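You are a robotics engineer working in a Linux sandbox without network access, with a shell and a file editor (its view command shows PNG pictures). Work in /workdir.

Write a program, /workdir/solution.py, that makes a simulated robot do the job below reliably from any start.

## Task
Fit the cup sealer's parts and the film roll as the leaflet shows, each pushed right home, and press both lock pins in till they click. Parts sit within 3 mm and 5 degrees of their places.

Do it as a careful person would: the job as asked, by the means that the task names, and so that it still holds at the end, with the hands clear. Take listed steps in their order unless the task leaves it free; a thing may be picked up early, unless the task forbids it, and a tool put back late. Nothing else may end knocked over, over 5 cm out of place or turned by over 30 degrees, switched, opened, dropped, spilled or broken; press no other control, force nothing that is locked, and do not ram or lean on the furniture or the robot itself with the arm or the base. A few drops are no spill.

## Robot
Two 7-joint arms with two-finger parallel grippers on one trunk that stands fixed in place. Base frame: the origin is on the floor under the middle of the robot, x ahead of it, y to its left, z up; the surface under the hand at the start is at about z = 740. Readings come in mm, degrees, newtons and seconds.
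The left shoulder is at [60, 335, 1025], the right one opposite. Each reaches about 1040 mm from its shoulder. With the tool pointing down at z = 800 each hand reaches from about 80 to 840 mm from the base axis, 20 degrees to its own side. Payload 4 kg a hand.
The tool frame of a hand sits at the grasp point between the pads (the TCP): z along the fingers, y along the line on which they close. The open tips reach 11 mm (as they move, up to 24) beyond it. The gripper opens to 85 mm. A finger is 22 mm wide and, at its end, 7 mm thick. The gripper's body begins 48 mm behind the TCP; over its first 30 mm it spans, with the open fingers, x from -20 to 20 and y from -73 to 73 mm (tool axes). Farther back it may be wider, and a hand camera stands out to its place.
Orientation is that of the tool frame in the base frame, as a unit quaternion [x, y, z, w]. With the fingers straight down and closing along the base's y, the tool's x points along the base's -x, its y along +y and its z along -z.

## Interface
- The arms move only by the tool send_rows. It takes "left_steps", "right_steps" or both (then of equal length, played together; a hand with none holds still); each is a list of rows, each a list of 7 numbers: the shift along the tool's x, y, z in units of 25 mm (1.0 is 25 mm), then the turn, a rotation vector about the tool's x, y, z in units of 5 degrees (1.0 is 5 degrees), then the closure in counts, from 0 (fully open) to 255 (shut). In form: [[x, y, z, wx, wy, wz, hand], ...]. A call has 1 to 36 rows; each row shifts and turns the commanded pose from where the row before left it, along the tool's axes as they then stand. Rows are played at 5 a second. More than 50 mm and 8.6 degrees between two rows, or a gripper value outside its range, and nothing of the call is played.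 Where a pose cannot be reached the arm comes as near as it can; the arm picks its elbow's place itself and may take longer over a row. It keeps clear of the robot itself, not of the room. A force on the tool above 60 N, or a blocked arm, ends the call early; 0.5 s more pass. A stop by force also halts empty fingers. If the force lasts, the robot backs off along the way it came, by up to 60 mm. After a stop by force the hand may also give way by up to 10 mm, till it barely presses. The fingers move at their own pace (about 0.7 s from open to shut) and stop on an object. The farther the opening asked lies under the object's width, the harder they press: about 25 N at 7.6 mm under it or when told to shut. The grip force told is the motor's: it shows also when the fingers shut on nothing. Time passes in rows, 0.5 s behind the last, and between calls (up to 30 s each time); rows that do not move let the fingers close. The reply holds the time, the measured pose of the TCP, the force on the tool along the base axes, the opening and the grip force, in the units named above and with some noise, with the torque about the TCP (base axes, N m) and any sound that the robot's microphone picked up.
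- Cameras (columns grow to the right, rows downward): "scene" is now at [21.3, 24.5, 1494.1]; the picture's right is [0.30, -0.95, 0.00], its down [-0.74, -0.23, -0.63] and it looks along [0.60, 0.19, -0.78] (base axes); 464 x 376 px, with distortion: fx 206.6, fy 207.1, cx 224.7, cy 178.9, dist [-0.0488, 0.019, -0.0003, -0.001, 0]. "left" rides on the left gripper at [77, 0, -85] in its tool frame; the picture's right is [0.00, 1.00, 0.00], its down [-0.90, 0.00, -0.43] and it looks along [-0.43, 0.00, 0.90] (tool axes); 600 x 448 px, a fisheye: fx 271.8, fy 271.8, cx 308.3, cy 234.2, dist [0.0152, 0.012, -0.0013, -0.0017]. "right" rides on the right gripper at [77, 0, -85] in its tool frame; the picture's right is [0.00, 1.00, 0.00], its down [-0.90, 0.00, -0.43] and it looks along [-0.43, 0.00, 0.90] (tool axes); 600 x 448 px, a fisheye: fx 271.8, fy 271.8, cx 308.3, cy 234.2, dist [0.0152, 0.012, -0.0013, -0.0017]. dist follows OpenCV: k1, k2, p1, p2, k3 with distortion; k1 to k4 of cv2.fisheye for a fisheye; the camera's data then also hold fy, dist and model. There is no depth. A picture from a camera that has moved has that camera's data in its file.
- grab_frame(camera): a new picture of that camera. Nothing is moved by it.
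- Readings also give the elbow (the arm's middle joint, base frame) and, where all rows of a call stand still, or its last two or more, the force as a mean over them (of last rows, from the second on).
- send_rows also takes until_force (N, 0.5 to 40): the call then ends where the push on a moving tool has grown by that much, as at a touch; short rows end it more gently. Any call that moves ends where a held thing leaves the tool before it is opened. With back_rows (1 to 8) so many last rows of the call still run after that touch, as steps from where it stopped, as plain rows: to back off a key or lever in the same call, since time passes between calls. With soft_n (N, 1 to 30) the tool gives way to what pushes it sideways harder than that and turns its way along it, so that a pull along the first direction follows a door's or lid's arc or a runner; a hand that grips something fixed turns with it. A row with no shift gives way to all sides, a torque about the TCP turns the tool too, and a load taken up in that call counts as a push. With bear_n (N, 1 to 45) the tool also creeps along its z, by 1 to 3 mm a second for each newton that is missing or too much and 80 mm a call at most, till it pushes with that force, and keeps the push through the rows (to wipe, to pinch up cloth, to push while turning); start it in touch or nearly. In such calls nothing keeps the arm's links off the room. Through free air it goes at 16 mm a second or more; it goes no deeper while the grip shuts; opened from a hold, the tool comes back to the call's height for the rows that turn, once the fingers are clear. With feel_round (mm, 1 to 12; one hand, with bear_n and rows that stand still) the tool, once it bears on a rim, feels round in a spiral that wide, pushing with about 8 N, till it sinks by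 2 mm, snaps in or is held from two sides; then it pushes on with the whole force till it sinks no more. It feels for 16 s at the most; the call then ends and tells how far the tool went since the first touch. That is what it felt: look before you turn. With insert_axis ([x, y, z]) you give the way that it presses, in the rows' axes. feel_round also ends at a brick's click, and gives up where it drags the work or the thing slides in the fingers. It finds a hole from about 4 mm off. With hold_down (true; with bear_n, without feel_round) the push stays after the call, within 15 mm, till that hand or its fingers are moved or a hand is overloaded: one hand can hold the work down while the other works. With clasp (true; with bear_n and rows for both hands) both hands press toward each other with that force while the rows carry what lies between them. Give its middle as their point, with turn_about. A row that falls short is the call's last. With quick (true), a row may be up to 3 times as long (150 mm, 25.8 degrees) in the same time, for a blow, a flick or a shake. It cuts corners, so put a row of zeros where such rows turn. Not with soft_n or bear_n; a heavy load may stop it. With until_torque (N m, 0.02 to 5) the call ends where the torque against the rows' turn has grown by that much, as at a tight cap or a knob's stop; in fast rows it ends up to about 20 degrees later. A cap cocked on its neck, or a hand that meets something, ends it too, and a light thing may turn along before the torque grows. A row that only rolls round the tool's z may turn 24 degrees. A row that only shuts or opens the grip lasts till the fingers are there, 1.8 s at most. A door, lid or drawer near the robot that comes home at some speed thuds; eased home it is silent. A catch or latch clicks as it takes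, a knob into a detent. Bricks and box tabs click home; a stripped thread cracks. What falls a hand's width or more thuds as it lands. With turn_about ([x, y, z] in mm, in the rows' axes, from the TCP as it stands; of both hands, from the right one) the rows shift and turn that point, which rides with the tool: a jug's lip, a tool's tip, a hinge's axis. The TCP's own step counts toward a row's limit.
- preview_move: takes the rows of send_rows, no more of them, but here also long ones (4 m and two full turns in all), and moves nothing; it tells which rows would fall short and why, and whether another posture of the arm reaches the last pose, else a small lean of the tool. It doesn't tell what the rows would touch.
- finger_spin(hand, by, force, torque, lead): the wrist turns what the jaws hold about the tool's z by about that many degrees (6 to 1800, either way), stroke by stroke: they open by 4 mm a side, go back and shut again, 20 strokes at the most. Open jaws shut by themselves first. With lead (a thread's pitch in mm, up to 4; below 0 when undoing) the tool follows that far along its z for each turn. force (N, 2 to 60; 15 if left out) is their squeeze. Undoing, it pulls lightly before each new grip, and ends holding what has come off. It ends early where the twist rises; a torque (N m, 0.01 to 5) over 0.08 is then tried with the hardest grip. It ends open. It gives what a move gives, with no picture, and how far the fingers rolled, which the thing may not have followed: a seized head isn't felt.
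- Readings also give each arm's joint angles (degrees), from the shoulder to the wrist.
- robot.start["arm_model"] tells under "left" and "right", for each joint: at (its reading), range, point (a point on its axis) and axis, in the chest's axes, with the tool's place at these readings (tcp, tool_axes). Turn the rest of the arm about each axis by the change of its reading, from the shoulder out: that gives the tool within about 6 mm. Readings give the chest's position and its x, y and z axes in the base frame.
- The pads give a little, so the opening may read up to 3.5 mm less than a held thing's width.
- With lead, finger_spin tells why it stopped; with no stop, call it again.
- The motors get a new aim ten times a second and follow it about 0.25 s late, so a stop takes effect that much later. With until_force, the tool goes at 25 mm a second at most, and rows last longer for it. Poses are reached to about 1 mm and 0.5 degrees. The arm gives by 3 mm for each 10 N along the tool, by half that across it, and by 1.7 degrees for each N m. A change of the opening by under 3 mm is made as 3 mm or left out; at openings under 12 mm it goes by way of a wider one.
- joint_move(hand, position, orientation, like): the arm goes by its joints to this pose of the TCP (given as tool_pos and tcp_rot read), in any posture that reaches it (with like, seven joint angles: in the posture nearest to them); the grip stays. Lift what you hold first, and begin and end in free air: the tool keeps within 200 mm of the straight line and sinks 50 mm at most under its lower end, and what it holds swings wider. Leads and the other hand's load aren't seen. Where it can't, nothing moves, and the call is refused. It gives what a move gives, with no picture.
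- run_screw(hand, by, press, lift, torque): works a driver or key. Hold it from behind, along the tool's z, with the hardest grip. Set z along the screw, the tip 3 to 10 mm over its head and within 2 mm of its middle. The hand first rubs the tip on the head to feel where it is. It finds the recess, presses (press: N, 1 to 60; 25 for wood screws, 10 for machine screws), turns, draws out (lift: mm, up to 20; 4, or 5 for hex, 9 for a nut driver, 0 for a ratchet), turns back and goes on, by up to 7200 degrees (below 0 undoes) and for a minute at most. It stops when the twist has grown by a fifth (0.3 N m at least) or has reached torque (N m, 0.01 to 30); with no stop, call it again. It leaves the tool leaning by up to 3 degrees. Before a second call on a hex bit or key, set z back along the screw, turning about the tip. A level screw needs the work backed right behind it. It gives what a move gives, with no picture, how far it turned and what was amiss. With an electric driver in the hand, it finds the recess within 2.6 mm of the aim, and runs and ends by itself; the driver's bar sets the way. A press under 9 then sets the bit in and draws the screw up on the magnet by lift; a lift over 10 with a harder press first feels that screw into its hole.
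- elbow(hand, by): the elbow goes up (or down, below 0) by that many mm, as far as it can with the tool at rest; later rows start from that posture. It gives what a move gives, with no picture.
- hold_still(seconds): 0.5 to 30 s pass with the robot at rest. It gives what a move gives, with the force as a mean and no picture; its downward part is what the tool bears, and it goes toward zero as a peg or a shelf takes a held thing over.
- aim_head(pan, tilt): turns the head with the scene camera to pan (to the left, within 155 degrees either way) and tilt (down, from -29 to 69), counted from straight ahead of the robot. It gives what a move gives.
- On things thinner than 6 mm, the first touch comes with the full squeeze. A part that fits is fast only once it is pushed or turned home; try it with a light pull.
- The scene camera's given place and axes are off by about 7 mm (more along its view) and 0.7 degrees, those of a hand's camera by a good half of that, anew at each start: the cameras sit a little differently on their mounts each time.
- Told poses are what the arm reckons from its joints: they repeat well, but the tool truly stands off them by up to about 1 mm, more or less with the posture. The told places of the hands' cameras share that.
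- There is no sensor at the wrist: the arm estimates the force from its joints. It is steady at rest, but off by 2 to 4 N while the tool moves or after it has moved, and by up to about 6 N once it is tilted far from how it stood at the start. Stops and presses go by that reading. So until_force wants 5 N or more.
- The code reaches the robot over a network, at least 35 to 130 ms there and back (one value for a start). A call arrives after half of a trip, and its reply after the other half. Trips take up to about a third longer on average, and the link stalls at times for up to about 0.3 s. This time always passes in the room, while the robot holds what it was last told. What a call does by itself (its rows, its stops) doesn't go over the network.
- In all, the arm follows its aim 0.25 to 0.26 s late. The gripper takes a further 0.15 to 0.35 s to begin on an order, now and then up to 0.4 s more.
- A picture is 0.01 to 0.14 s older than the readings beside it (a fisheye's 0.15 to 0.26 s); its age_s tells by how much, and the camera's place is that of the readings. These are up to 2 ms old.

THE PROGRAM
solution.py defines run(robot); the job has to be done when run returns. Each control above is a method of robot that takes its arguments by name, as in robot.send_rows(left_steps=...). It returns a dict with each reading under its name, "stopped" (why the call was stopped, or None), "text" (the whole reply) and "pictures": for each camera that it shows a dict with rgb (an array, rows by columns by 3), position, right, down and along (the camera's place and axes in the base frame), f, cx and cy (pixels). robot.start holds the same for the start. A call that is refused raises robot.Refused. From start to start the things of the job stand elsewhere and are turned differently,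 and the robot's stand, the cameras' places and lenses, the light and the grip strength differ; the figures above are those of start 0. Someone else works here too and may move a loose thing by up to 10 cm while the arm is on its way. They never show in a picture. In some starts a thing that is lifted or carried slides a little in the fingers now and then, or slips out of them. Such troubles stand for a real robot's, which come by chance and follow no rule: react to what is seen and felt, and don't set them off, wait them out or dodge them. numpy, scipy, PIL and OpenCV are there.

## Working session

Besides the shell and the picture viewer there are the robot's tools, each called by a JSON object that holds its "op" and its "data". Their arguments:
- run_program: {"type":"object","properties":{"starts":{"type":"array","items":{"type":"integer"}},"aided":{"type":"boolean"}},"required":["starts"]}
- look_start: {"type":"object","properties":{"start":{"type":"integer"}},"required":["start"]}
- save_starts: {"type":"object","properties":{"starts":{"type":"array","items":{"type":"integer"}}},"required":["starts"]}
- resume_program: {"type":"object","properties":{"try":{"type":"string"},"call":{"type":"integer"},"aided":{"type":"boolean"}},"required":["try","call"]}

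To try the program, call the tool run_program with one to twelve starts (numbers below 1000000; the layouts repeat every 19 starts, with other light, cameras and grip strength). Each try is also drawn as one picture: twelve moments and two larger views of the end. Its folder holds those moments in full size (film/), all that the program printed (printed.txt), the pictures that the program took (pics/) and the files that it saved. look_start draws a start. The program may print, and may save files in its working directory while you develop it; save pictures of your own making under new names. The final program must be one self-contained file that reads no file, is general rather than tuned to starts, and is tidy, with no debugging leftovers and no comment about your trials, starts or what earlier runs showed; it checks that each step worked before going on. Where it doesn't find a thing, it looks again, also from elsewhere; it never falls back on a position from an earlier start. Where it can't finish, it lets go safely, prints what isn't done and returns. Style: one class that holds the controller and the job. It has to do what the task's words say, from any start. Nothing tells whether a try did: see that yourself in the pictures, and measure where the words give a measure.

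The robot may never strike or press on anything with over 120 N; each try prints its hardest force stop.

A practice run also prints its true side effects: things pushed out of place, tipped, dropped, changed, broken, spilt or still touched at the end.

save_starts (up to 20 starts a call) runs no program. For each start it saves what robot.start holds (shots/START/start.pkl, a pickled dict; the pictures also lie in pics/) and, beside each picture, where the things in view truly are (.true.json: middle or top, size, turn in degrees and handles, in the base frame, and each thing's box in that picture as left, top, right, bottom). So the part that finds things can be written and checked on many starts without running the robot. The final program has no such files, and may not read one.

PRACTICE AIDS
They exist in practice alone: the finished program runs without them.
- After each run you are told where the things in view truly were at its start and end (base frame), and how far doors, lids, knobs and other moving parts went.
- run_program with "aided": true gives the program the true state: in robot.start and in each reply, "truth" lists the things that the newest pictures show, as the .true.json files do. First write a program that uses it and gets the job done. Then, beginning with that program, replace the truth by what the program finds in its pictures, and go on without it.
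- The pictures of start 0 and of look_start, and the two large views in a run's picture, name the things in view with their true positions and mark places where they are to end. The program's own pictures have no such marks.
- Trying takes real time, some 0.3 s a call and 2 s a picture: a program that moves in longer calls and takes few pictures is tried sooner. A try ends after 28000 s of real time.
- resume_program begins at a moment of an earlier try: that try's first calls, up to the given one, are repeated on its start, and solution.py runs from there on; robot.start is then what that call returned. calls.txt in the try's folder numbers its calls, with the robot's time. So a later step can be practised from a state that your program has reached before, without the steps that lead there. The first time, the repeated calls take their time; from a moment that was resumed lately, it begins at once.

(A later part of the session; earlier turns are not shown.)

```bash
cd /workdir/dev; cat p1_geom.py p3_models.py
```

```text
"""Assembles the cup sealer as its leaflet shows: pan, ring, rollers, reel, spool and lock pins."""
from collections import namedtuple
from types import SimpleNamespace

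import cv2
import numpy as np
from scipy import ndimage
from scipy.spatial.transform import Rotation

X, Y, Z = np.eye(3)
HANDS = ("left", "right")
TABLE_Z, TRAY_FLOOR = 740.0, 6.0


# ---------------------------------------------------------------- poses (4 x 4, mm and degrees)

def unit(v):
    v = np.asarray(v, float)
    return v / np.maximum(np.sqrt((v * v).sum(-1, keepdims=True)), 1e-12)


def cross(a, b):
    """As numpy's, but quicker for few vectors."""
    a, b = np.asarray(a), np.asarray(b)
    return a.take((1, 2, 0), -1) * b.take((2, 0, 1), -1) - a.take((2, 0, 1), -1) * b.take((1, 2, 0), -1)


def pose(at=(0, 0, 0), axes=None):
    T = np.eye(4)
    T[:3, 3] = at
    if axes is not None:
        T[:3, :3] = axes
    return T


def shift(x=0.0, y=0.0, z=0.0):
    return pose((x, y, z))


def turn(axis, degrees):
    return pose(axes=Rotation.from_rotvec(np.radians(degrees) * np.asarray(axis, float)).as_matrix())


def aimed(at, z, x):
    """The pose at a point with its z along z and its x as near to x as can be."""
    z = unit(z)
    x = unit(x - z * np.dot(x, z))
    return pose(at, np.column_stack([x, cross(z, x), z]))


def twist(v):
    """The pose of a shift v[:3] and a rotation vector v[3:]."""
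    return pose(v[:3], Rotation.from_rotvec(v[3:6], degrees=True).as_matrix())


def untwist(T):
    return np.r_[T[:3, 3], Rotation.from_matrix(T[:3, :3]).as_rotvec(degrees=True)]


def inverse(T):
    return pose(-T[:3, 3] @ T[:3, :3], T[:3, :3].T)


def carry(T, points):
    return np.asarray(points, float) @ T[:3, :3].T + T[:3, 3]


def angle(a, b):
    return np.degrees(np.arccos(np.clip(np.dot(unit(a), unit(b)), -1, 1)))


def heading(degrees, rise=0.0):
    a, e = np.radians([degrees, rise])
    return np.array([np.cos(a) * np.cos(e), np.sin(a) * np.cos(e), np.sin(e)])


def line(A, B, step, turn_step=8.0):
    """Evenly spaced poses from A (left out) to B."""
    v = untwist(inverse(A) @ B)
    n = int(np.ceil(max(np.linalg.norm(v[:3]) / step, np.linalg.norm(v[3:]) / turn_step, 1)))
    return [A @ twist(v * i / n) for i in range(1, n + 1)]


# ---------------------------------------------------------------- solids

# A box (axis None) or a tube along an axis. Its tint is the mix of colours by which its outline is sought,
# blunt the radius of a box's edges, and creases tells whether the rims of a tube's ends show against itself.
Solid = namedtuple("Solid", "middle half axis bore tint blunt creases")
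RED, BLUE, YELLOW, ORANGE = (1, -0.5, -0.5), (-0.8, -0.2, 1), (0.5, 0.5, -1), (1, 0, -1)
DARK, PALE, ANY = (-0.33, -0.33, -0.33), (-0.6, 0.6, 0.6), (0, 0, 0)


def box(x, y, z, tint=None, blunt=0.0):
    ends = np.array([x, y, z], float)
    return Solid(ends.mean(1), np.abs(ends[:, 1] - ends[:, 0]) / 2, None, 0.0, tint, blunt, False)


def tube(radius, span, bore=0.0, tint=None, axis=2, at=(0, 0, 0), creases=False):
    middle, half = np.array(at, float), np.full(3, float(radius))
    middle[axis], half[axis] = np.mean(span), abs(span[1] - span[0]) / 2
    return Solid(middle, half, axis, bore, tint, 0.0, creases)


def depth_outside(solid, points):
    """Signed distance of points from a solid."""
    d = np.abs(points - solid.middle)
    if solid.axis is None:
        d = d - solid.half
    else:
        a, b, c = solid.axis, (solid.axis + 1) % 3, (solid.axis + 2) % 3
        r = np.hypot(d[:, b], d[:, c])
        across = np.maximum(r - solid.half[b], solid.bore - r) if solid.bore else r - solid.half[b]
        d = np.column_stack([across, d[:, a] - solid.half[a]])
    return np.linalg.norm(np.maximum(d, 0), axis=1) + np.minimum(d.max(1), 0)


def clearance(balls, bodies, cap=40.0):
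    """For sets of balls (n, m, 4), each set's least distance from the bodies [(solids, pose)], up to cap."""
    flat = balls.reshape(-1, 4)
    gap = np.full(len(flat), cap)
    reach = flat[:, 3:] + cap
    for solids, T in bodies:
        local = (flat[:, :3] - T[:3, 3]) @ T[:3, :3]
        low = np.min([s.middle - s.half for s in solids], 0)
        high = np.max([s.middle + s.half for s in solids], 0)
        near = np.flatnonzero((np.abs(local - (low + high) / 2) < (high - low) / 2 + reach).all(1))
        local, radius, least = local[near], flat[near, 3], gap[near]
        for solid in solids if len(near) else ():
            least = np.minimum(least, depth_outside(solid, local) - radius)
        gap[near] = least
    return gap.reshape(balls.shape[:2]).min(1)


def chain(a, b, radius, spacing=None):
    """A row of balls from a to b."""
    a, b = np.asarray(a, float), np.asarray(b, float)
    n = int(np.ceil(np.linalg.norm(b - a) / (spacing or 1.2 * radius))) + 1
    return np.column_stack([np.linspace(a, b, n), np.full(n, radius)])


def balls_of(solids):
    """Balls that stand for the outlines of solids."""
    out = []
    for s in solids:
        if s.axis is None:
            for a in range(3):
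                for i, j in ((1, 1), (1, -1), (-1, 1), (-1, -1)):
                    corner = np.roll([1, i, j], a) * s.half
                    out.append(chain(s.middle + corner, s.middle + corner * np.roll([-1, 1, 1], a), 0.5, 20))
        elif s.half[:2].min() < 25 and s.half[2] > s.half[0]:
            end = Z * (s.half[2] - s.half[0] * 0.7)
            out.append(chain(s.middle - end, s.middle + end, s.half[0]))
        else:
            around = np.linspace(0, 360, int(s.half[0] / 3) + 6, endpoint=False)
            for spoke in (heading(a) * s.half[0] for a in around):
                out.append(chain(s.middle + spoke - Z * s.half[2], s.middle + spoke + Z * s.half[2], 0.5, 25))
    return np.vstack(out)


def carry_balls(T, balls):
    """Balls (m, 4) at each of the poses T (n, 4, 4)."""
    at = balls[:, :3] @ T[:, :3, :3].transpose(0, 2, 1) + T[:, None, :3, 3]
    return np.concatenate([at, np.broadcast_to(balls[:, 3:], at.shape[:2] + (1,))], 2)


# ---------------------------------------------------------------- the hand

CAMERA_MOUNT = aimed((77, 0, -85), (-0.4305, 0, 0.9026), Y)


def finger_tip(opening):
    """How far the tips reach beyond the TCP."""
    return np.sqrt(57.5 ** 2 - (opening / 2 - 5.7) ** 2) - 33.0


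def finger_balls(opening):
    """Both fingers with their links, in the tool frame."""
    w, tip = opening / 2, finger_tip(opening)
    swing = 0.8 * (1 - opening / 85.4)
    knuckle = (30.6 + 32.1 * np.cos(swing - 0.19), -83.5 + 32.1 * np.sin(swing - 0.19))
    half = [chain((x, w + 3.3, tip - 3.3), (x, w + 3.3, tip - 36), 3.4, 7) for x in (-7.8, 0, 7.8)]
    for side in (-1, 1):
        half += [chain((side * 4, w + 9, tip - 12), (side * 4, w + 9, tip - 38), 4.6, 9),
                 chain((side * 7, w + 9, tip - 44), (side * 7, w + 17, tip - 47), 6.5, 9),
                 chain((side * 12.5, w + 4, tip - 47), (side * 12.5, 13.2, -77.5), 7, 12),
                 chain((side * 10, w + 25.5, tip - 52), (side * 10, *knuckle), 7.5, 12)]
    half = np.vstack(half + [chain((0, *knuckle), (0, 36, -85), 10, 14)])
    return np.vstack([half, half * (1, -1, 1, 1)])


PALM_BALLS = np.vstack([chain((0, -12, -66), (0, 12, -66), 17, 12), chain((0, -20, -85), (0, 20, -85), 22, 20)])
WRIST_BALLS = np.vstack([chain((0, 0, -122), (0, 0, -160), 41, 20), chain((45, 0, -118), (82, 0, -99), 19),
                         chain((58, -32, -156), (58, 32, -156), 20)]
                        + [chain((-41, y, -93), (-41, y, -110), 14) for y in (-10, 10)])
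BODY_BALLS = np.vstack([PALM_BALLS, WRIST_BALLS])


def hand_balls(opening):
    return np.vstack([finger_balls(opening), BODY_BALLS])


# ---------------------------------------------------------------- the arms

Arm = namedtuple("Arm", "points axes tool limits")  # joints' points and axes and the tool, all at zero readings


def joint_frames(arm, q):
    """For postures q (n, 7): the joints' points and axes (n, 7, 3) and the tool's poses."""
    q = np.radians(np.atleast_2d(q))
    R, t = np.broadcast_to(np.eye(3), (len(q), 3, 3)), np.zeros((len(q), 3))
    points, axes = [], []
    for i, (point, axis) in enumerate(zip(arm.points, arm.axes)):
        points.append(R @ point + t)
        axes.append(R @ axis)
        K = cross(np.eye(3), axis)
        R = R @ (np.eye(3) + np.sin(q[:, i, None, None]) * K + (1 - np.cos(q[:, i, None, None])) * (K @ K))
        t = points[-1] - R @ point
    T = np.zeros((len(q), 4, 4))
    T[:, :3, :3], T[:, :3, 3], T[:, 3, 3] = R, t, 1
    return np.stack(points, 1), np.stack(axes, 1), T @ arm.tool


def arm_from(model, chest):
    read = Arm(carry(chest, model["point"]), unit(model["axis"]) @ chest[:3, :3].T,
               chest @ pose(model["tcp"], Rotation.from_matrix(np.transpose(model["tool_axes"])).as_matrix()),
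               np.array(model["range"], float))
    points, axes, tool = joint_frames(read, -np.array(model["at"]))
    return Arm(points[0], axes[0], tool[0], read.limits)


def follow(arm, q, goals, rounds=2):
    """Brings postures to poses by the least joint motion, as the robot does; also gives what is left over."""
    for i in range(rounds + 1):
        points, axes, T = joint_frames(arm, q)
        swing = cross(T[:, :3, :3].swapaxes(-1, -2), goals[..., :3, :3].swapaxes(-1, -2)).sum(-2) / 2
        miss = np.concatenate([goals[..., :3, 3] - T[:, :3, 3], 300 * swing], 1)
        if i == rounds:
            return q, np.linalg.norm(miss, axis=1)
        J = np.concatenate([cross(axes, T[:, None, :3, 3] - points), 300 * axes], 2)
        step = J @ np.linalg.solve(J.transpose(0, 2, 1) @ J + 40 * np.eye(6), miss[..., None])
        q = q + np.degrees(step[..., 0])


def postures(arm, goals, swivels=np.arange(-100, 101, 20)):
    """Many postures for each of the poses: the index of each one's pose, and its joint angles."""
    def about(axis, t):
        return Rotation.from_rotvec(t[:, None] * axis).as_matrix()

    upper, fore = (np.linalg.norm(arm.points[i + 2] - arm.points[i]) for i in (1, 3))
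    index = np.repeat(np.arange(len(goals)), len(swivels))
    G, swivel = np.asarray(goals)[index], np.radians(np.tile(swivels, len(goals)))[:, None]
    wrist = G[:, :3, 3] - G[:, :3, 2] * np.linalg.norm(arm.tool[:3, 3] - arm.points[5]) - arm.points[1]
    span = np.clip(np.linalg.norm(wrist, axis=1, keepdims=True), upper - fore + 1, upper + fore - 1)
    n = unit(wrist)
    up = unit(Z - n * n[:, 2:])
    along = (span ** 2 + upper ** 2 - fore ** 2) / (2 * span)
    elbow = n * along + np.sqrt(upper ** 2 - along ** 2) * (np.cos(swivel) * up + np.sin(swivel) * cross(n, up))
    t = [np.arctan2(elbow[:, 1], elbow[:, 0]), np.arccos(elbow[:, 2] / upper)]
    R = about(Z, t[0]) @ about(Y, t[1])
    f = np.einsum("nij,ni->nj", R, unit(n * span - elbow))
    t += [np.arctan2(f[:, 1], f[:, 0]), np.arccos(np.clip(f[:, 2], -1, 1))]
    M = (R @ about(Z, t[2]) @ about(Y, t[3])).transpose(0, 2, 1) @ G[:, :3, :3] @ arm.tool[:3, :3].T
    t += [np.arctan2(M[:, 1, 2], M[:, 0, 2]), np.arccos(np.clip(M[:, 2, 2], -1, 1)), np.arctan2(M[:, 2, 1], -M[:, 2, 0])]
    q = np.degrees(np.column_stack(t)) * np.sign(arm.axes @ (Y + Z))
    for first in (0, 4):
        twin = q.copy()
        twin[:, first:first + 3] = q[:, first:first + 3] * (1, -1, 1) + (180, 0, 180)
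        q, index = np.vstack([q, twin]), np.r_[index, index]
    q = (q + 180) % 360 - 180
    keep = (slack(arm, q) > -5) & (np.abs(q[:, 0]) < 125)
    q, left_over = follow(arm, q[keep], np.asarray(goals)[index[keep]], 4)
    good = (left_over < 1) & (slack(arm, q) > 0)
    return index[keep][good], q[good]


JOINT_RESERVE = np.array([25, 15, 25, 4, 25, 6, 25])


def slack(arm, q):
    """Degrees that postures have left before a joint comes too near its limit."""
    return (np.minimum(q - arm.limits[:, 0], arm.limits[:, 1] - q) - JOINT_RESERVE).min(-1)


def link_balls(points):
    """The upper arm, forearm and wrist of postures, from their joints' points."""
    out = []
    for a, b, shares, radius in ((1, 3, np.linspace(0.3, 1, 8), 54), (3, 5, np.linspace(0.14, 1, 8), 49),
                                 (5, 6, np.linspace(0.25, 0.9, 4), 45)):
        at = points[:, a, None] + shares[:, None] * (points[:, b] - points[:, a])[:, None]
        out.append(np.concatenate([at, np.full(at.shape[:2] + (1,), radius)], 2))
    return np.concatenate(out, 1)


# ---------------------------------------------------------------- the sealer and its parts

# The sealer's frame: on the table under its middle, x to the right as seen from its front, y to its back.
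SPINDLE_X, SPINDLE_Z, SPINDLE_TIP, COLLAR_Y, PIN_Y = 118.0, 240.0, -58.0, 120.0, -40.0
AXLE_X, AXLE_Z, AXLE_TIP, PLATE_Y = 82.0, 156.0, -20.0, 126.0
HOLDER_Y, HOLDER_Z, BASE_Z, RAIL_Z, STOP_Y = -72.0, 138.0, 16.0, 24.0, -14.0
SEALER = [
    box((-110, 110), (-140, 140), (4.7, BASE_Z), RED, 2), box((-110, 110), (-140, 140), (0, 4)),
    box((-150, 150), (PLATE_Y, 140), (141, 280), RED, 2), box((-100.5, 100.5), (PLATE_Y, 140), (BASE_Z, 141), RED, 2),
    box((-51.8, 51.8), (5.7, 124.5), (185.8, 300), RED, 3), box((-43.3, 43.3), (5.3, 5.5), (194.7, 290.7), PALE),
    tube(65.9, (128, HOLDER_Z), 50, PALE, at=(0, HOLDER_Y, 0)), box((-66, 66), (-21, PLATE_Y), (128, HOLDER_Z)),
    box((-65, 65), (-2, PLATE_Y), (BASE_Z, 128)), tube(46, (174, 186), at=(0, 64, 0)),
    tube(13, (-8, 5), axis=1, at=(-10, 0, 240)), box((-14, 14), (65, 108), (300, 315)),
    box((-7, 7), (35, 75), (315, 355)), box((-13, 13), (-8, 48), (335, 398)),
    box((-57, 57), (STOP_Y, -10), (RAIL_Z - 1, RAIL_Z), PALE),
] + [solid for side in (-1, 1) for solid in (
    tube(7.9, (SPINDLE_TIP + 3, COLLAR_Y), 0, ANY, 1, (side * SPINDLE_X, 0, SPINDLE_Z)),
    tube(18, (COLLAR_Y, PLATE_Y), 0, (-1, 0.5, 0.2), 1, (side * SPINDLE_X, 0, SPINDLE_Z)),
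    tube(3.9, (AXLE_TIP + 2.5, PLATE_Y), 0, ANY, 1, (side * AXLE_X, 0, AXLE_Z)),
    box((side * 57.5, side * 61.5), (-132, -2), (RAIL_Z - 1, RAIL_Z), PALE),
    box((side * 50, side * 66), (-58, -21), (128, HOLDER_Z)))]

# A part's frame: under its middle as it stands upright; the pan's handle is at -y, the inner disc has ribs along x.
PARTS = {
    "pan": [box((-56, 56), (-38, 74), (0, 18), DARK, 1.2), box((-19.9, 19.9), (-74, -38), (4, 17), DARK, 1)],
    "ring": [tube(48.5, (0, 10), 45), tube(58, (10, 14), 46, ANY, creases=True), tube(50, (14, 22), 45, ANY, creases=True)],
    "roller": [tube(8.9, (0, 135), 5, ANY, creases=True)],
    "inner disc": [tube(57.8, (0, 5), 8.5, DARK), tube(14, (74.8, 75), 8.5, ANY, creases=True), tube(14, (5, 75), 8.5),
                   tube(36.5, (5, 63), 14), tube(29, (63, 74), 14)],
    "roll": [tube(47.8, (0, 130), 41, ANY), tube(40.8, (129.8, 130.1), 37.8, ANY, creases=True),
             tube(41, (0, 129.8), 37.8, ANY, creases=True)],
    "outer disc": [tube(36.5, (0, 26), 8.5), tube(58, (26, 31), 8.5, BLUE), tube(13, (31, 43), 8.5, BLUE, creases=True)],
    "spool": [tube(40, (0, 4.8), 8.5, YELLOW), tube(22, (4.8, 137), 8.5, YELLOW),
              tube(13, (137, 153), 8.5, YELLOW, creases=True)],
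    "pin": [tube(2.4, (0, 19), 0, ANY), tube(4.2, (19, 30), 0, ANY), tube(8, (30, 45), 0, ORANGE)],
}

# The leaflet's frame: the middle of its foot, y along the foot, z up along its face.
LEAFLET = [box((0, 2), (-210, 210), (0, 297), ANY), box((2, 25), (-210, 210), (0, 297))]
SHAPES = {**PARTS, "sealer": SEALER, "leaflet": LEAFLET}

# A point of each coloured thing that shows its tint; the roll's is the brown inside of its core.
BADGES = {"sealer": (RED, (0, 64, 300)), "pan": (DARK, (0, 18, 10)), "inner disc": (DARK, (0, 0, 40)),
          "roll": (ORANGE, (0, 0, 125)), "outer disc": (BLUE, (35, 0, 31)), "spool": (YELLOW, (0, 0, 90)),
          "pin": (ORANGE, (0, 0, 38))}


def lying(height, slope=0.0):
    """A round part on its side, its foot's middle at that height and its top sloping down."""
    return [turn(Z, a) @ shift(z=height) @ turn(Y, 90 + slope) for a in range(0, 360, 15)]


# How things stand as a rule, and how they may lie when they have fallen over.
STANDING = {**{kind: [pose()] for kind in PARTS}, "pan": [turn(Z, a) for a in range(0, 360, 8)],
            "sealer": [turn(Z, a) for a in range(0, 360, 10)],
            "leaflet": [turn(Z, a) @ turn(Y, 27) for a in range(-30, 31, 5)]}
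FALLEN = {"pan": [], "ring": [], "roller": lying(8.9), "inner disc": lying(54.7, 19), "roll": lying(47.8),
          "outer disc": [], "spool": lying(39.6, 7.7), "pin": lying(8)}

# The leaflet's steps: the part, its place in the sealer's frame, the way out of there, how far it slides on
# what takes it, the ways in by which it may come (offsets from its place, the last straight before it), and
# how far short of its place it may be let go, to be pushed from there.
Step = namedtuple("Step", "name kind home out travel ways shorts")


def on_shaft(name, kind, x, y, z, tip, shorts=(0,)):
    return Step(name, kind, shift(x, y, z) @ turn(X, 90), -Y, y - tip, [[(0, tip - y - 35, 0), (0, tip - y - 7, 0)]], shorts)


STEPS = [
    Step("drip pan", "pan", shift(0, STOP_Y - 74, BASE_Z), -Y, 25,
         [[start, (0, -25, 16), (0, -25, 1)] for start in ((0, -140, 35), (-135, -25, 35), (135, -25, 35))], (0, 25, 50)),
    Step("cup ring", "ring", shift(0, HOLDER_Y, HOLDER_Z - 10), Z, 10, [[(0, -35, 45), (0, 0, 35), (0, 0, 17)]], (0,)),
    on_shaft("left guide roller", "roller", -AXLE_X, PLATE_Y, AXLE_Z, AXLE_TIP, (0, 40)),
    on_shaft("right guide roller", "roller", AXLE_X, PLATE_Y, AXLE_Z, AXLE_TIP, (0, 40)),
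    on_shaft("inner reel disc", "inner disc", -SPINDLE_X, COLLAR_Y, SPINDLE_Z, SPINDLE_TIP, (0, 45, 90)),
    on_shaft("film roll", "roll", -SPINDLE_X, COLLAR_Y - 5, SPINDLE_Z, SPINDLE_TIP, (0, 12, 25)),
    on_shaft("outer reel disc", "outer disc", -SPINDLE_X, COLLAR_Y - 109, SPINDLE_Z, SPINDLE_TIP, (0, 20)),
    on_shaft("take-up spool", "spool", SPINDLE_X, COLLAR_Y, SPINDLE_Z, SPINDLE_TIP, (0, 40)),
] + [Step(name, "pin", shift(x, PIN_Y, SPINDLE_Z + 8 - 19), Z, 19, [[(0, -25, 60), (0, 0, 40), (0, 0, 24)]], (0,))
     for name, x in (("left lock pin", -SPINDLE_X), ("right lock pin", SPINDLE_X))]


def approaches(step):
    """A step's ways in, each with how far short the part is let go and how little that is liked."""
    for short in step.shorts:
        for way in np.array(step.ways, float):
            yield way + step.out * max(short - step.out @ way[-1], 0), short, 20 * (short > 0) + short / 5


# The tool's pose in a part's frame, the part's width there, the opening to come with, and how little it is liked.
Grasp = namedtuple("Grasp", "pose width opening cost")


def slack_grip(grasp):
    """The opening with which the fingers let go."""
    return (grasp.width + grasp.opening) / 2


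def grasps_at(place, span, width, margin, tilts, deep=24):
    """Grasps along the y of a place, the pads' tips covering a span of its z; tilts maps leans to their costs."""
    pad = np.array([(x, 0, finger_tip(width) - d) for x in np.linspace(-11, 11, 12) for d in np.linspace(0, deep, 13)])
    found = []
    for tilt, cost in tilts.items():
        for flip in (0, 180):
            lean = turn(Y, tilt) @ turn(X, 180) @ turn(Z, flip)
            x, _, z = carry(lean, pad).T
            lift = span[0] - z.min()
            found.append(Grasp(place @ shift(-x[z + lift <= span[1]].mean(), 0, lift) @ lean, width, width + margin, cost))
    return found


def rib_pinch(tilts):
    """Grasps on the inner disc's rib, the pads clear of its hub."""
    found = grasps_at(pose(), (46, 70), 4, 16, tilts)
    corners = np.array([(x, 0, finger_tip(4)) for x in (-11, 11)])
    return [g._replace(pose=shift(16.5 - carry(g.pose, corners)[:, 0].min()) @ g.pose) for g in found]


GRASPS = {
    "pan": grasps_at(shift(y=-58) @ turn(Z, -90), (2.5, 17), 40, 20, {-10: 15, 0: 10, 12: 5, 18: 0, 25: 0, 35: 0, 45: 10})
    + [grasp for side in (-1, 1) for grasp in grasps_at(shift(side * 36, -36.5), (5, 18), 3, 14, {side * 35: 40, side * 50: 45})],
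    "ring": grasps_at(shift(y=46.8), (15, 22), 6.4, 17, {0: 0, 12: 10, -12: 10}),
    "roller": grasps_at(pose(), (113, 135), 17.7, 18, {20: 0, 30: 0, 40: 0, 65: 10}, 20),
    "inner disc": rib_pinch({15: 5, 30: 0, 45: 0, 60: 10}) + grasps_at(pose(), (34, 63), 75, 10, {60: 15, 75: 15}),
    "roll": grasps_at(shift(y=41.2), (100, 130), 13.2, 28, {t: abs(t) / 3 for t in (-35, -25, -15, 15, 25, 35)}, 37),
    "outer disc": grasps_at(pose(), (32, 43), 26, 20, {0: 0, 15: 3, 30: 10, 45: 25}),
    "spool": grasps_at(pose(), (100, 135), 44, 22, {30: 10, 45: 0, 60: 0, 75: 10}, 30),
    "pin": grasps_at(pose(), (30, 45), 16, 20, {0: 0, 15: 0, 30: 5, 45: 15})
    + grasps_at(pose(), (29, 45), 16, 14, {60: 30, 75: 40, 90: 50}, 10),
}
SPINS = {kind: range(0, 360, {"pan": 360, "inner disc": 60}.get(kind, 20)) for kind in PARTS}
FIT_SPINS = {kind: range(0, 360, {"pan": 360, "roller": 10}.get(kind, 15)) for kind in PARTS}


def pushes_at(place, top, opening, tilts):
    """Like grasps, but with the tips, which stay at that opening, set on the face at the top of a place's z."""
    return grasps_at(place, (top, top + 1), opening, 0, {tilt: abs(tilt) / 3 for tilt in tilts})


PUSHES = {
    "pan": pushes_at(shift(z=13) @ turn(Z, 90) @ turn(Y, -90), 74, 0, (-50, -60, -70)),
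    "ring": pushes_at(pose(), 22, 85, (0, 15)),
    "roller": pushes_at(pose(), 135, 12.6, (15, 25, 35, 45)),
    "inner disc": pushes_at(pose(), 75, 21, (20, 35, 50, 65)),
    "roll": pushes_at(pose(), 130, 78, (0, 20, 35, 50, 65)),
    "outer disc": pushes_at(pose(), 31, 50, (0, 15, 30, 45)),
    "spool": pushes_at(pose(), 137, 31, (0, 15, 30, 45)),
    "pin": pushes_at(pose(), 45, 0, (0, 12, 25)),
}

# The wide open fingers in the tool's frame: their pads show how a hand's camera sits.
OPEN_FINGERS = [solid for side in (-1, 1) for solid in (
    box((-9.15, 10.1), (side * 41.9, side * 50.15), (-28, 8.95), DARK), box((-8, 8), (side * 49, side * 56), (-30, 2)),
    box((-19, 19), (side * 35, side * 75), (-60, -30)))]


def lowest(kind, T):
    """The height of a part's lowest point."""
    balls = balls_of(PARTS[kind])
    flat = abs(T[2, 2]) > 0.9
    return min(carry(T, [s.middle + side * s.half[2] * Z for s in PARTS[kind] for side in (-1, 1)])[:, 2]) if flat \
        else min(carry(T, balls[:, :3])[:, 2] - balls[:, 3])
```

```bash
cd /workdir/dev; cat p4_job.py p5_find.py
```

```text
# ---------------------------------------------------------------- the controller and the job

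TABLE = ((190, 930), (-620, 640))
ROBOT_BODY = [tube(35, (700, 1600), at=(-70, 0, 0))] + [tube(55, (700, 1090), at=(60, y, 0)) for y in (-335, 335)]
HIGH = 1215.0  # hands at this height clear all that stands on the table
LIFT_OFF = 18.0  # how far the opened fingers draw back along a part's z before they are clear of it
SLIDE_PUSH, PIN_PUSH = 8.0, 28.0  # newtons; a sideways push much over the first shifts the sealer
OVERVIEWS = ((390, 350), (300, 160), (450, 520), (500, 240))
Plan = namedtuple("Plan", "cost thing hand grasp spin posture")


class SealerAssembly:
    """Finds the sealer and its parts, plans the arms' moves among them, and fits one part after the other."""

    def __init__(self, robot):
        self.robot, self.now = robot, robot.start
        chest = pose(self.now["chest position"], np.transpose(self.now["chest axes"]))
        self.arms = {hand: arm_from(self.now["arm_model"][hand], chest) for hand in HANDS}
        self.closure = dict.fromkeys(HANDS, 0)
        self.parked = {hand: self.joints(hand) for hand in HANDS}
        self.first_views = {camera: self.view_at(camera, taken) for camera, taken in self.now["pictures"].items()}
        self.mounts = {camera: pose() for camera in HANDS + ("scene",)}  # from the cameras' told poses to their true ones
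        self.held = dict.fromkeys(HANDS)  # a thing with its pose in the tool's frame
        self.sealer = None
        self.unseen = []  # the space in which things may stand that are not found yet
        self.fixtures = []
        self.loose = []
        self.fitted = {}  # for a step's name, its part with its pose in the sealer's frame
        self.random = np.random.default_rng(0)

    # ---- readings and plain moves

    def joints(self, hand):
        return np.array(self.now[hand + "_joint angles"], float)

    def tool(self, hand):
        return pose(self.now[hand + "_tool_pos"], Rotation.from_quat(self.now[hand + "_tcp_rot"]).as_matrix())

    def opening(self, hand):
        return float(np.clip(self.now[hand + "_opening"], 0, 85.4))

    def force(self, hand):
        return np.array(self.now[hand + "_contact_force"], float)

    def call(self, control, **arguments):
        self.now = getattr(self.robot, control)(**arguments)
        for hand, held in self.held.items():
            if held and self.opening(hand) < max(held.width - 5, 0.45 * held.width):
                self.held[hand] = None
                raise RuntimeError(f"the {held.kind} slipped out of the {hand} hand")
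        return self.now["stopped"]

    def play(self, hand, poses, **options):
        """Leads the tool through the poses, a row for each; tells why it was stopped, if it was."""
        chain_of_poses = [self.tool(hand)] + list(poses)
        rows = [[*(untwist(inverse(A) @ B) / (25, 25, 25, 5, 5, 5)).tolist(), self.closure[hand]]
                for A, B in zip(chain_of_poses, chain_of_poses[1:])]
        for i in range(0, len(rows), 36):
            if self.call("send_rows", **{hand + "_steps": rows[i:i + 36]}, **options):
                return self.now["stopped"]
        return None

    def glide(self, hand, goal, step=18.0, **options):
        return self.play(hand, line(self.tool(hand), goal, step, step / 3), **options)

    def nudge(self, hand, offset, step=10.0, **options):
        return self.glide(hand, pose(offset) @ self.tool(hand), step, **options)

    def settle_at(self, hand, goal):
        """Goes to a pose that should lie in free air, and takes up what the arm falls short of it."""
        stops = 0
        for _ in range(4):
            miss = untwist(inverse(self.tool(hand)) @ goal)
            if np.linalg.norm(miss[:3]) < 0.25 and np.linalg.norm(miss[3:]) < 0.15:
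                return
            stops += bool(self.glide(hand, goal, 6, until_force=9))
            if stops > 1:
                raise RuntimeError(f"the {hand} hand met something on its way")

    def set_grip(self, hand, opening):
        self.closure[hand] = int(np.clip(round(255 * (1 - opening / 85.4)), 0, 255))
        self.play(hand, [self.tool(hand)])

    # ---- what is in the way

    def bodies(self, without=None):
        """All that stands on the table, as solids with their poses."""
        things = [(PARTS[thing.kind], thing.pose) for thing in self.loose if thing is not without]
        return self.fixtures + things + self.machine(without)

    def machine(self, without=None):
        if self.sealer is None:
            return []
        return [(SEALER, self.sealer)] + [(PARTS[part.kind], self.sealer @ part.pose)
                                          for part in self.fitted.values() if part is not without]

    def robot_bodies(self, hand, parked=False):
        """The robot's stand and the arm that is not this hand's, where it is or where it parks."""
        other = HANDS[hand == "left"]
        points, _, T = (a[0] for a in joint_frames(self.arms[other], self.parked[other] if parked else self.joints(other)))
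        limbs = ((points[1], points[3], 60), (points[3], points[5], 55), (points[5], points[6], 55),
                 (points[6], T[:3, 3] + 10 * T[:3, 2], 95))
        return [(ROBOT_BODY, pose())] + [([tube(r, (-35, np.linalg.norm(b - a) + 20))], aimed(a, b - a, unit((3, 8, 1))))
                                         for a, b, r in limbs]

    def arm_room(self, hand, q, parked=False):
        """The room that postures leave between the arm's links, the things, the table and the robot itself."""
        points, _, T = joint_frames(self.arms[hand], q)
        links, wrist = link_balls(points), carry_balls(T, WRIST_BALLS)
        room = np.minimum(clearance(links, self.bodies() + self.unseen), (links[..., 2] - links[..., 3]).min(1) - TABLE_Z - 15)
        outer = np.concatenate([links[:, 10:], wrist], 1)
        robot = self.robot_bodies(hand, parked)
        room = np.minimum(room, clearance(np.concatenate([links[:, 3:10], outer], 1), robot, 50) - 10)
        upper, outer = links[:, :5, None], outer[:, None, 6:]
        own = np.linalg.norm(upper[..., :3] - outer[..., :3], axis=-1) - upper[..., 3] - outer[..., 3]
        return np.minimum(room, own.min((1, 2)) - 10)

    def tool_room(self, balls, poses, bodies, floor=TABLE_Z + 10):
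        if not len(poses):
            return np.zeros(poses.shape[:-2])
        balls = carry_balls(poses.reshape(-1, 4, 4), balls)
        room = np.minimum(clearance(balls, bodies), (balls[..., 2] - balls[..., 3]).min(1) - floor)
        return room.reshape(poses.shape[:-2])

    def room(self, hand, q):
        """The room that postures leave round the arm, the hand and what it holds."""
        balls, held = hand_balls(self.opening(hand)), self.held[hand]
        if held:
            balls = np.vstack([balls, carry_balls(held.pose[None], balls_of(PARTS[held.kind]))[0]])
        T = joint_frames(self.arms[hand], q)[2]
        room = self.tool_room(balls, T, self.bodies() + self.unseen + self.robot_bodies(hand), TABLE_Z)
        return np.minimum(room, self.arm_room(hand, q))

    # ---- planning the arms' moves

    def postures_for(self, hand, paths):
        """For paths of the tool (n, m, 4, 4): the best posture to begin each in, and its cost (inf for none)."""
        arm = self.arms[hand]
        best, costs = np.zeros((len(paths), 7)), np.full(len(paths), np.inf)
        if not len(paths):
            return best, costs
        index, first = postures(arm, paths[:, 0])
        q, room, spare = first, np.full(len(first), 40.0), np.full(len(first), 15.0)
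        for k in range(paths.shape[1]):
            if not len(q):
                return best, costs
            q, miss = follow(arm, q, paths[index, k])
            room, spare = np.minimum(room, self.arm_room(hand, q, True)), np.minimum(spare, slack(arm, q))
            keep = (miss < 3) & (room > 10) & (spare > 0) & (np.abs(q[:, 3]) > 20) & (np.abs(q - first).max(1) < 70)
            index, first, q, room, spare = (a[keep] for a in (index, first, q, room, spare))
        cost = (np.abs(first - self.joints(hand)) @ (0.08, 0.08, 0.07, 0.05, 0.05, 0.05, 0.06) + 0.8 * (40 - room)
                + (15 - spare) + 0.04 * (1450 - joint_frames(arm, q)[0][:, 3, 2]))
        for i in np.argsort(-cost):
            best[index[i]], costs[index[i]] = first[i], cost[i]
        return best, costs

    def route(self, hand, goal, margin):
        """Postures by which the arm gets to a posture, straight from one to the next; None if none are found."""
        arm, ends = self.arms[hand], np.array([self.joints(hand), goal])
        end_room = self.room(hand, ends)

        def free(q):
            need = (end_room - 2 + 0.7 * np.abs(q[:, None] - ends).max(2)).min(1)
            return self.room(hand, q) >= np.minimum(need, margin)

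        def clear(a, b):
            """Which straight legs are free, tried at ever finer spacing."""
            good, length = np.ones(len(a), bool), np.abs(b - a).max(1)
            for parts in 2 ** np.arange(1, 9):
                i = np.flatnonzero(good & (length > parts))
                if len(i):
                    q = a[i, None] + (np.arange(1, parts, 2) / parts)[:, None] * (b - a)[i, None]
                    good[i] = free(q.reshape(-1, 7)).reshape(len(i), -1).all(1)
            return good

        def apart(a, b):
            return np.linalg.norm((a[:, None] - b) * (1, 1, 0.8, 0.8, 0.6, 0.6, 0.4), axis=2)

        ways, tried = [[[end]] for end in ends], set()
        for _ in range(10):
            tips = [np.array([way[-1] for way in tree]) for tree in ways]
            spent = [np.array([sum(apart(a[None], b[None])[0, 0] + 10 for a, b in zip(way, way[1:])) for way in tree])
                     for tree in ways]
            total = spent[0][:, None] + spent[1] + 1.5 * apart(*tips)
            pairs = [p for p in zip(*np.unravel_index(np.argsort(total, None), total.shape)) if p not in tried][:150]
            tried.update(pairs)
            for few in (np.array(pairs[k:k + 25]) for k in range(0, len(pairs), 25)):
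                for i, j in few[clear(tips[0][few[:, 0]], tips[1][few[:, 1]])][:1]:
                    return (ways[0][i] + ways[1][j][::-1])[1:]
            for tree, own, far in zip(ways, tips, tips[::-1]):
                parents = self.random.integers(len(own), size=48)
                q = own[parents]
                offsets = self.random.normal(0, 45, (24, 3)) + (-10, 0, 70)
                goals = np.array([pose(offset) for offset in offsets]) @ joint_frames(arm, q[:24])[2]
                toward = far[self.random.integers(len(far), size=24)] - q[24:]
                q = np.vstack([follow(arm, q[:24], goals, 3)[0],
                               q[24:] + toward * self.random.random((24, 7)) * 0.6 + self.random.normal(0, 10, (24, 7))])
                keep = np.flatnonzero((slack(arm, q) > -4) & (np.abs(q[:, 3]) > 15) & (self.room(hand, q) > margin + 5))
                tree += [tree[parents[i]] + [q[i]] for i in keep[clear(own[parents[keep]], q[keep])]]
        return None

    def travel(self, hand, goal):
        """Takes the arm to a posture round all that is in the way; tells whether it got there."""
        for _ in range(3):
            way = self.route(hand, goal, 20) or self.route(hand, goal, 10)
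            if way is None:
                return False
            if all(self.swing(hand, q) for q in way):
                return True
        return False

    def swing(self, hand, goal):
        start = self.joints(hand)
        for q in np.linspace(start, goal, int(np.abs(goal - start).max() / 60) + 2)[1:]:
            T = joint_frames(self.arms[hand], q)[2][0]
            try:
                self.call("joint_move", hand=hand, position=T[:3, 3].tolist(), like=q.tolist(),
                          orientation=Rotation.from_matrix(T[:3, :3]).as_quat().tolist())
            except self.robot.Refused:
                return False
            if self.now["stopped"] or np.abs(self.joints(hand) - q).max() > 15:
                return False
        return True

    def reach_any(self, hand, goals, costs=0.0):
        """Takes the tool to the best of the poses that it can get to."""
        goals = np.array(goals)
        bodies = self.bodies() + self.unseen + self.robot_bodies(hand)
        free = self.tool_room(hand_balls(self.opening(hand)), goals, bodies) > 25
        q, cost = self.postures_for(hand, goals[free][:, None])
        cost = cost + np.broadcast_to(costs, len(goals))[free]
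        return any(np.isfinite(cost[i]) and self.travel(hand, q[i]) for i in np.argsort(cost)[:3])

    def park(self, hand):
        """Takes a hand up and out to its side."""
        side = 1 if hand == "left" else -1
        if side * self.tool(hand)[1, 3] < 480 or self.tool(hand)[2, 3] < HIGH - 20:
            goals = [aimed((x, side * y, HIGH), -Z, heading(a)) for x, y in ((330, 560), (420, 520)) for a in range(0, 360, 45)]
            if not self.reach_any(hand, goals):
                raise RuntimeError(f"the {hand} hand finds no way out to the side")
        self.parked[hand] = self.joints(hand)

    # ---- looking

    def picture(self, camera):
        self.call("hold_still", seconds=0.5)
        return self.view_at(camera, self.robot.grab_frame(camera=camera)["pictures"][camera])

    def view_at(self, camera, taken):
        balls = []
        for hand in HANDS:
            near = np.vstack([finger_balls(self.opening(hand)), PALM_BALLS]) + (0, 0, 0, 2)
            balls.append(carry_balls(self.tool(hand)[None], near if hand == camera else np.vstack([near, WRIST_BALLS]))[0])
            balls.append(link_balls(joint_frames(self.arms[hand], self.joints(hand))[0])[0, :16 if hand == camera else 20])
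        return view_of(camera, taken, np.vstack(balls), self.tool(camera)[:3, 3] if camera in HANDS else None)

    def eye(self, view):
        return view.pose @ self.mounts[view.camera]

    def view_from(self, hand, target, way, distance, rolls=range(0, 360, 45)):
        """A picture of a point, taken from about that way and distance; None if the hand can't get there."""
        goals, costs = [], []
        across = unit(cross(way, Z) + 1e-3 * X)
        for lean, cost in ((0, 0), (0.25 * Z, 15), (0.25 * across, 20), (-0.25 * across, 20), (0.6 * Z, 35)):
            for roll in rolls:
                back = unit(unit(way) + lean)
                goals.append(aimed(target + distance * back, -back, across) @ turn(Z, roll) @ turn(X, -12)
                             @ inverse(CAMERA_MOUNT))
                costs.append(cost)
        return self.picture(hand) if self.reach_any(hand, goals, costs) else None

    def overview(self, spot):
        """A picture of the table by each hand, from high above a spot on its side."""
        views = []
        for hand, side in zip(HANDS, (1, -1)):
            goals = [aimed((spot[0] - back, side * spot[1], HIGH), heading(0, rise), -X) for back in (0, 60) for rise in (-80, -90)]
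            if self.reach_any(hand, goals, (0, 15, 20, 30)):
                views.append(self.picture(hand))
            self.park(hand)
        return views

    # ---- finding things

    def survey(self):
        """Finds the sealer, the leaflet and the parts, and measures how the hands' cameras sit."""
        views, spots = [self.first_views[hand] for hand in HANDS], list(OVERVIEWS)
        self.unseen = [([box(*TABLE, (TABLE_Z, HIGH - 70))], pose())]
        for hand in HANDS:
            self.nudge(hand, Z * max(HIGH - self.tool(hand)[2, 3], 0), 20)
        while spots and not self.fixtures:
            views += self.overview(spots.pop(0))
            if self.sealer is None:
                self.find_sealer(views)
            if self.sealer is not None:
                self.fixtures = [(LEAFLET, found.pose) for found in self.find("leaflet", views, STANDING["leaflet"], 10)[:1]]
        if self.sealer is None:
            raise RuntimeError("the sealer is not to be seen")
        self.unseen = [([box(*TABLE, (TABLE_Z, TABLE_Z + 155))], pose())]
        self.sealer, self.mounts, _ = self.fit_mounts(views + self.circle_sealer(), self.sealer)
        self.unseen = []
        self.look_for_missing(views, spots)

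    def look_for_missing(self, views, spots):
        """Seeks the missing parts in the pictures, and in more pictures from the spots as long as some are missing."""
        for spot in [None] * bool(views) + list(spots):
            if self.missing():
                views = views[-2 if spot else 0:] + (self.overview(spot) if spot else [])
                self.find_parts(views)

    def find_sealer(self, views):
        everything = views + [self.first_views["scene"]]
        poses = scan(everything, [view.pose for view in everything], SEALER, BADGES["sealer"], STANDING["sealer"],
                     grid((280, 850), (-400, 400), TABLE_Z, 12), 12)
        fits = [self.fit_mounts(views, T) for T in distinct(poses, 3, 25, 40)]
        if fits and max(fit[2] for fit in fits) > 0.45:
            self.sealer, self.mounts, _ = max(fits, key=lambda fit: fit[2])

    def circle_sealer(self):
        """Near pictures of the sealer by each hand, from several sides and with the camera turned various ways."""
        views, middle = [], carry(self.sealer, (0, -10, 170))
        front = np.clip(np.degrees(np.arctan2(-self.sealer[1, 1], -self.sealer[0, 1])) % 360, 120, 240)
        for hand, side in zip(HANDS, (1, -1)):
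            for azimuth, rise, distance, rolls in ((front - 30 * side, 65, 330, range(0, 360, 45)), (front, 45, 300, (90, 270)),
                                                   (front - 60 * side, 30, 280, (0, 180))):
                views.append(self.view_from(hand, middle, heading(azimuth, rise), distance, rolls))
            self.park(hand)
        return [view for view in views if view]

    def fit_mounts(self, views, sealer):
        """The sealer's pose and the cameras' mounts that fit pictures taken with open fingers, and how well."""
        def mount(x, camera):
            return twist(x[6:12] if camera == "left" else x[12:18])

        sights = [Sight(v, SEALER, lambda x, v=v: (v.pose @ mount(x, v.camera), sealer @ twist(x[:6])), ()) for v in views]
        sigma = [12, 12, 2, 0.03, 0.03, 5] + 2 * [4, 4, 4, 0.5, 0.5, 0.5]
        fit = fit_outlines(sights, sigma, (14, 12, 8, 5, 3))
        sights += [Sight(v._replace(balls=v.balls[:0]), OPEN_FINGERS,
                         lambda x, v=v: (CAMERA_MOUNT @ mount(x, v.camera), pose()), ()) for v in views]
        fit = fit_outlines(sights, sigma, (8, 5, 3, 2, 2), fit.x)
        mounts = {**self.mounts, **{hand: mount(fit.x, hand) for hand in HANDS}}
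        return sealer @ twist(fit.x[:6]), mounts, agreement(fit, slice(len(views)))

    def missing(self):
        """The kinds of the parts whose whereabouts are not known, once for each part."""
        kinds = [step.kind for step in STEPS]
        for thing in self.loose + list(self.fitted.values()) + [held for held in self.held.values() if held]:
            kinds.remove(thing.kind)
        return kinds

    def find_parts(self, views, area=TABLE):
        """Adds the missing parts that the pictures show to the loose ones; the plainest are sought first."""
        for kind in ("spool", "outer disc", "pan", "inner disc", "pin", "roll", "ring", "roller"):
            found, step = [], 3 if kind in ("pin", "roller") else 4
            for attitudes in (STANDING[kind], FALLEN[kind]):
                if attitudes and sum(thing.clear > 0.6 for thing in found) < self.missing().count(kind):
                    found += self.find(kind, views, attitudes, step, area)
            for thing in sorted(found, key=lambda thing: -thing.clear):
                if kind in self.missing() and not self.overlaps(thing):
                    self.loose.append(thing)

    def overlaps(self, thing):
        return self.tool_room(balls_of(SHAPES[thing.kind]), thing.pose[None], self.bodies(), 0)[0] < -5

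    def find(self, kind, views, attitudes, step, area=TABLE):
        """The things of a kind that the pictures show in one of the attitudes, the clearest first."""
        places = grid(*area, TABLE_Z + 3, step)
        places = places[clearance(np.insert(places + 8 * Z, 3, 0, 1)[:, None], self.bodies()) > 0]
        poses = scan(views, [self.eye(view) for view in views], SHAPES[kind], BADGES.get(kind), attitudes, places, step)
        found = []
        for T in distinct([T for T in poses[:60] if not self.overlaps(SimpleNamespace(kind=kind, pose=T))], 6, 14, 45):
            thing = SimpleNamespace(kind=kind, pose=T)
            thing.pose, fit = self.refine(thing, views, (6, 4, 3, 2))
            thing.clear = agreement(fit)
            if thing.clear > (0.3 if kind == "pin" else 0.4 if kind in BADGES else 0.5):
                found.append(thing)
        found.sort(key=lambda thing: -thing.clear)
        return [a for i, a in enumerate(found) if all(np.linalg.norm(a.pose[:3, 3] - b.pose[:3, 3]) > 12 for b in found[:i])]

    def refine(self, thing, views, reaches, drop=0.0, height_sigma=2.5, tilt_sigma=0.4):
        """Fits a thing that rests on the table, lowered by drop, to the pictures; gives its pose and the fit."""
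        def place(x):
            return pose(thing.pose[:3, 3] - drop * Z) @ twist(x) @ pose(axes=thing.pose[:3, :3])

        others = self.bodies(thing)
        sights = [Sight(v, SHAPES[thing.kind], lambda x, v=v: (self.eye(v), place(x)), others) for v in views]
        turns = thing.kind == "pan" or thing.pose[2, 2] < 0.95
        fit = fit_outlines(sights, (8, 8, height_sigma, tilt_sigma, tilt_sigma, 6 if turns else 0.01), reaches)
        T = place(fit.x)
        if thing.kind == "inner disc" and not turns:
            T = T @ turn(Z, rib_turn(views, [self.eye(view) for view in views], T))
        return T, fit
```

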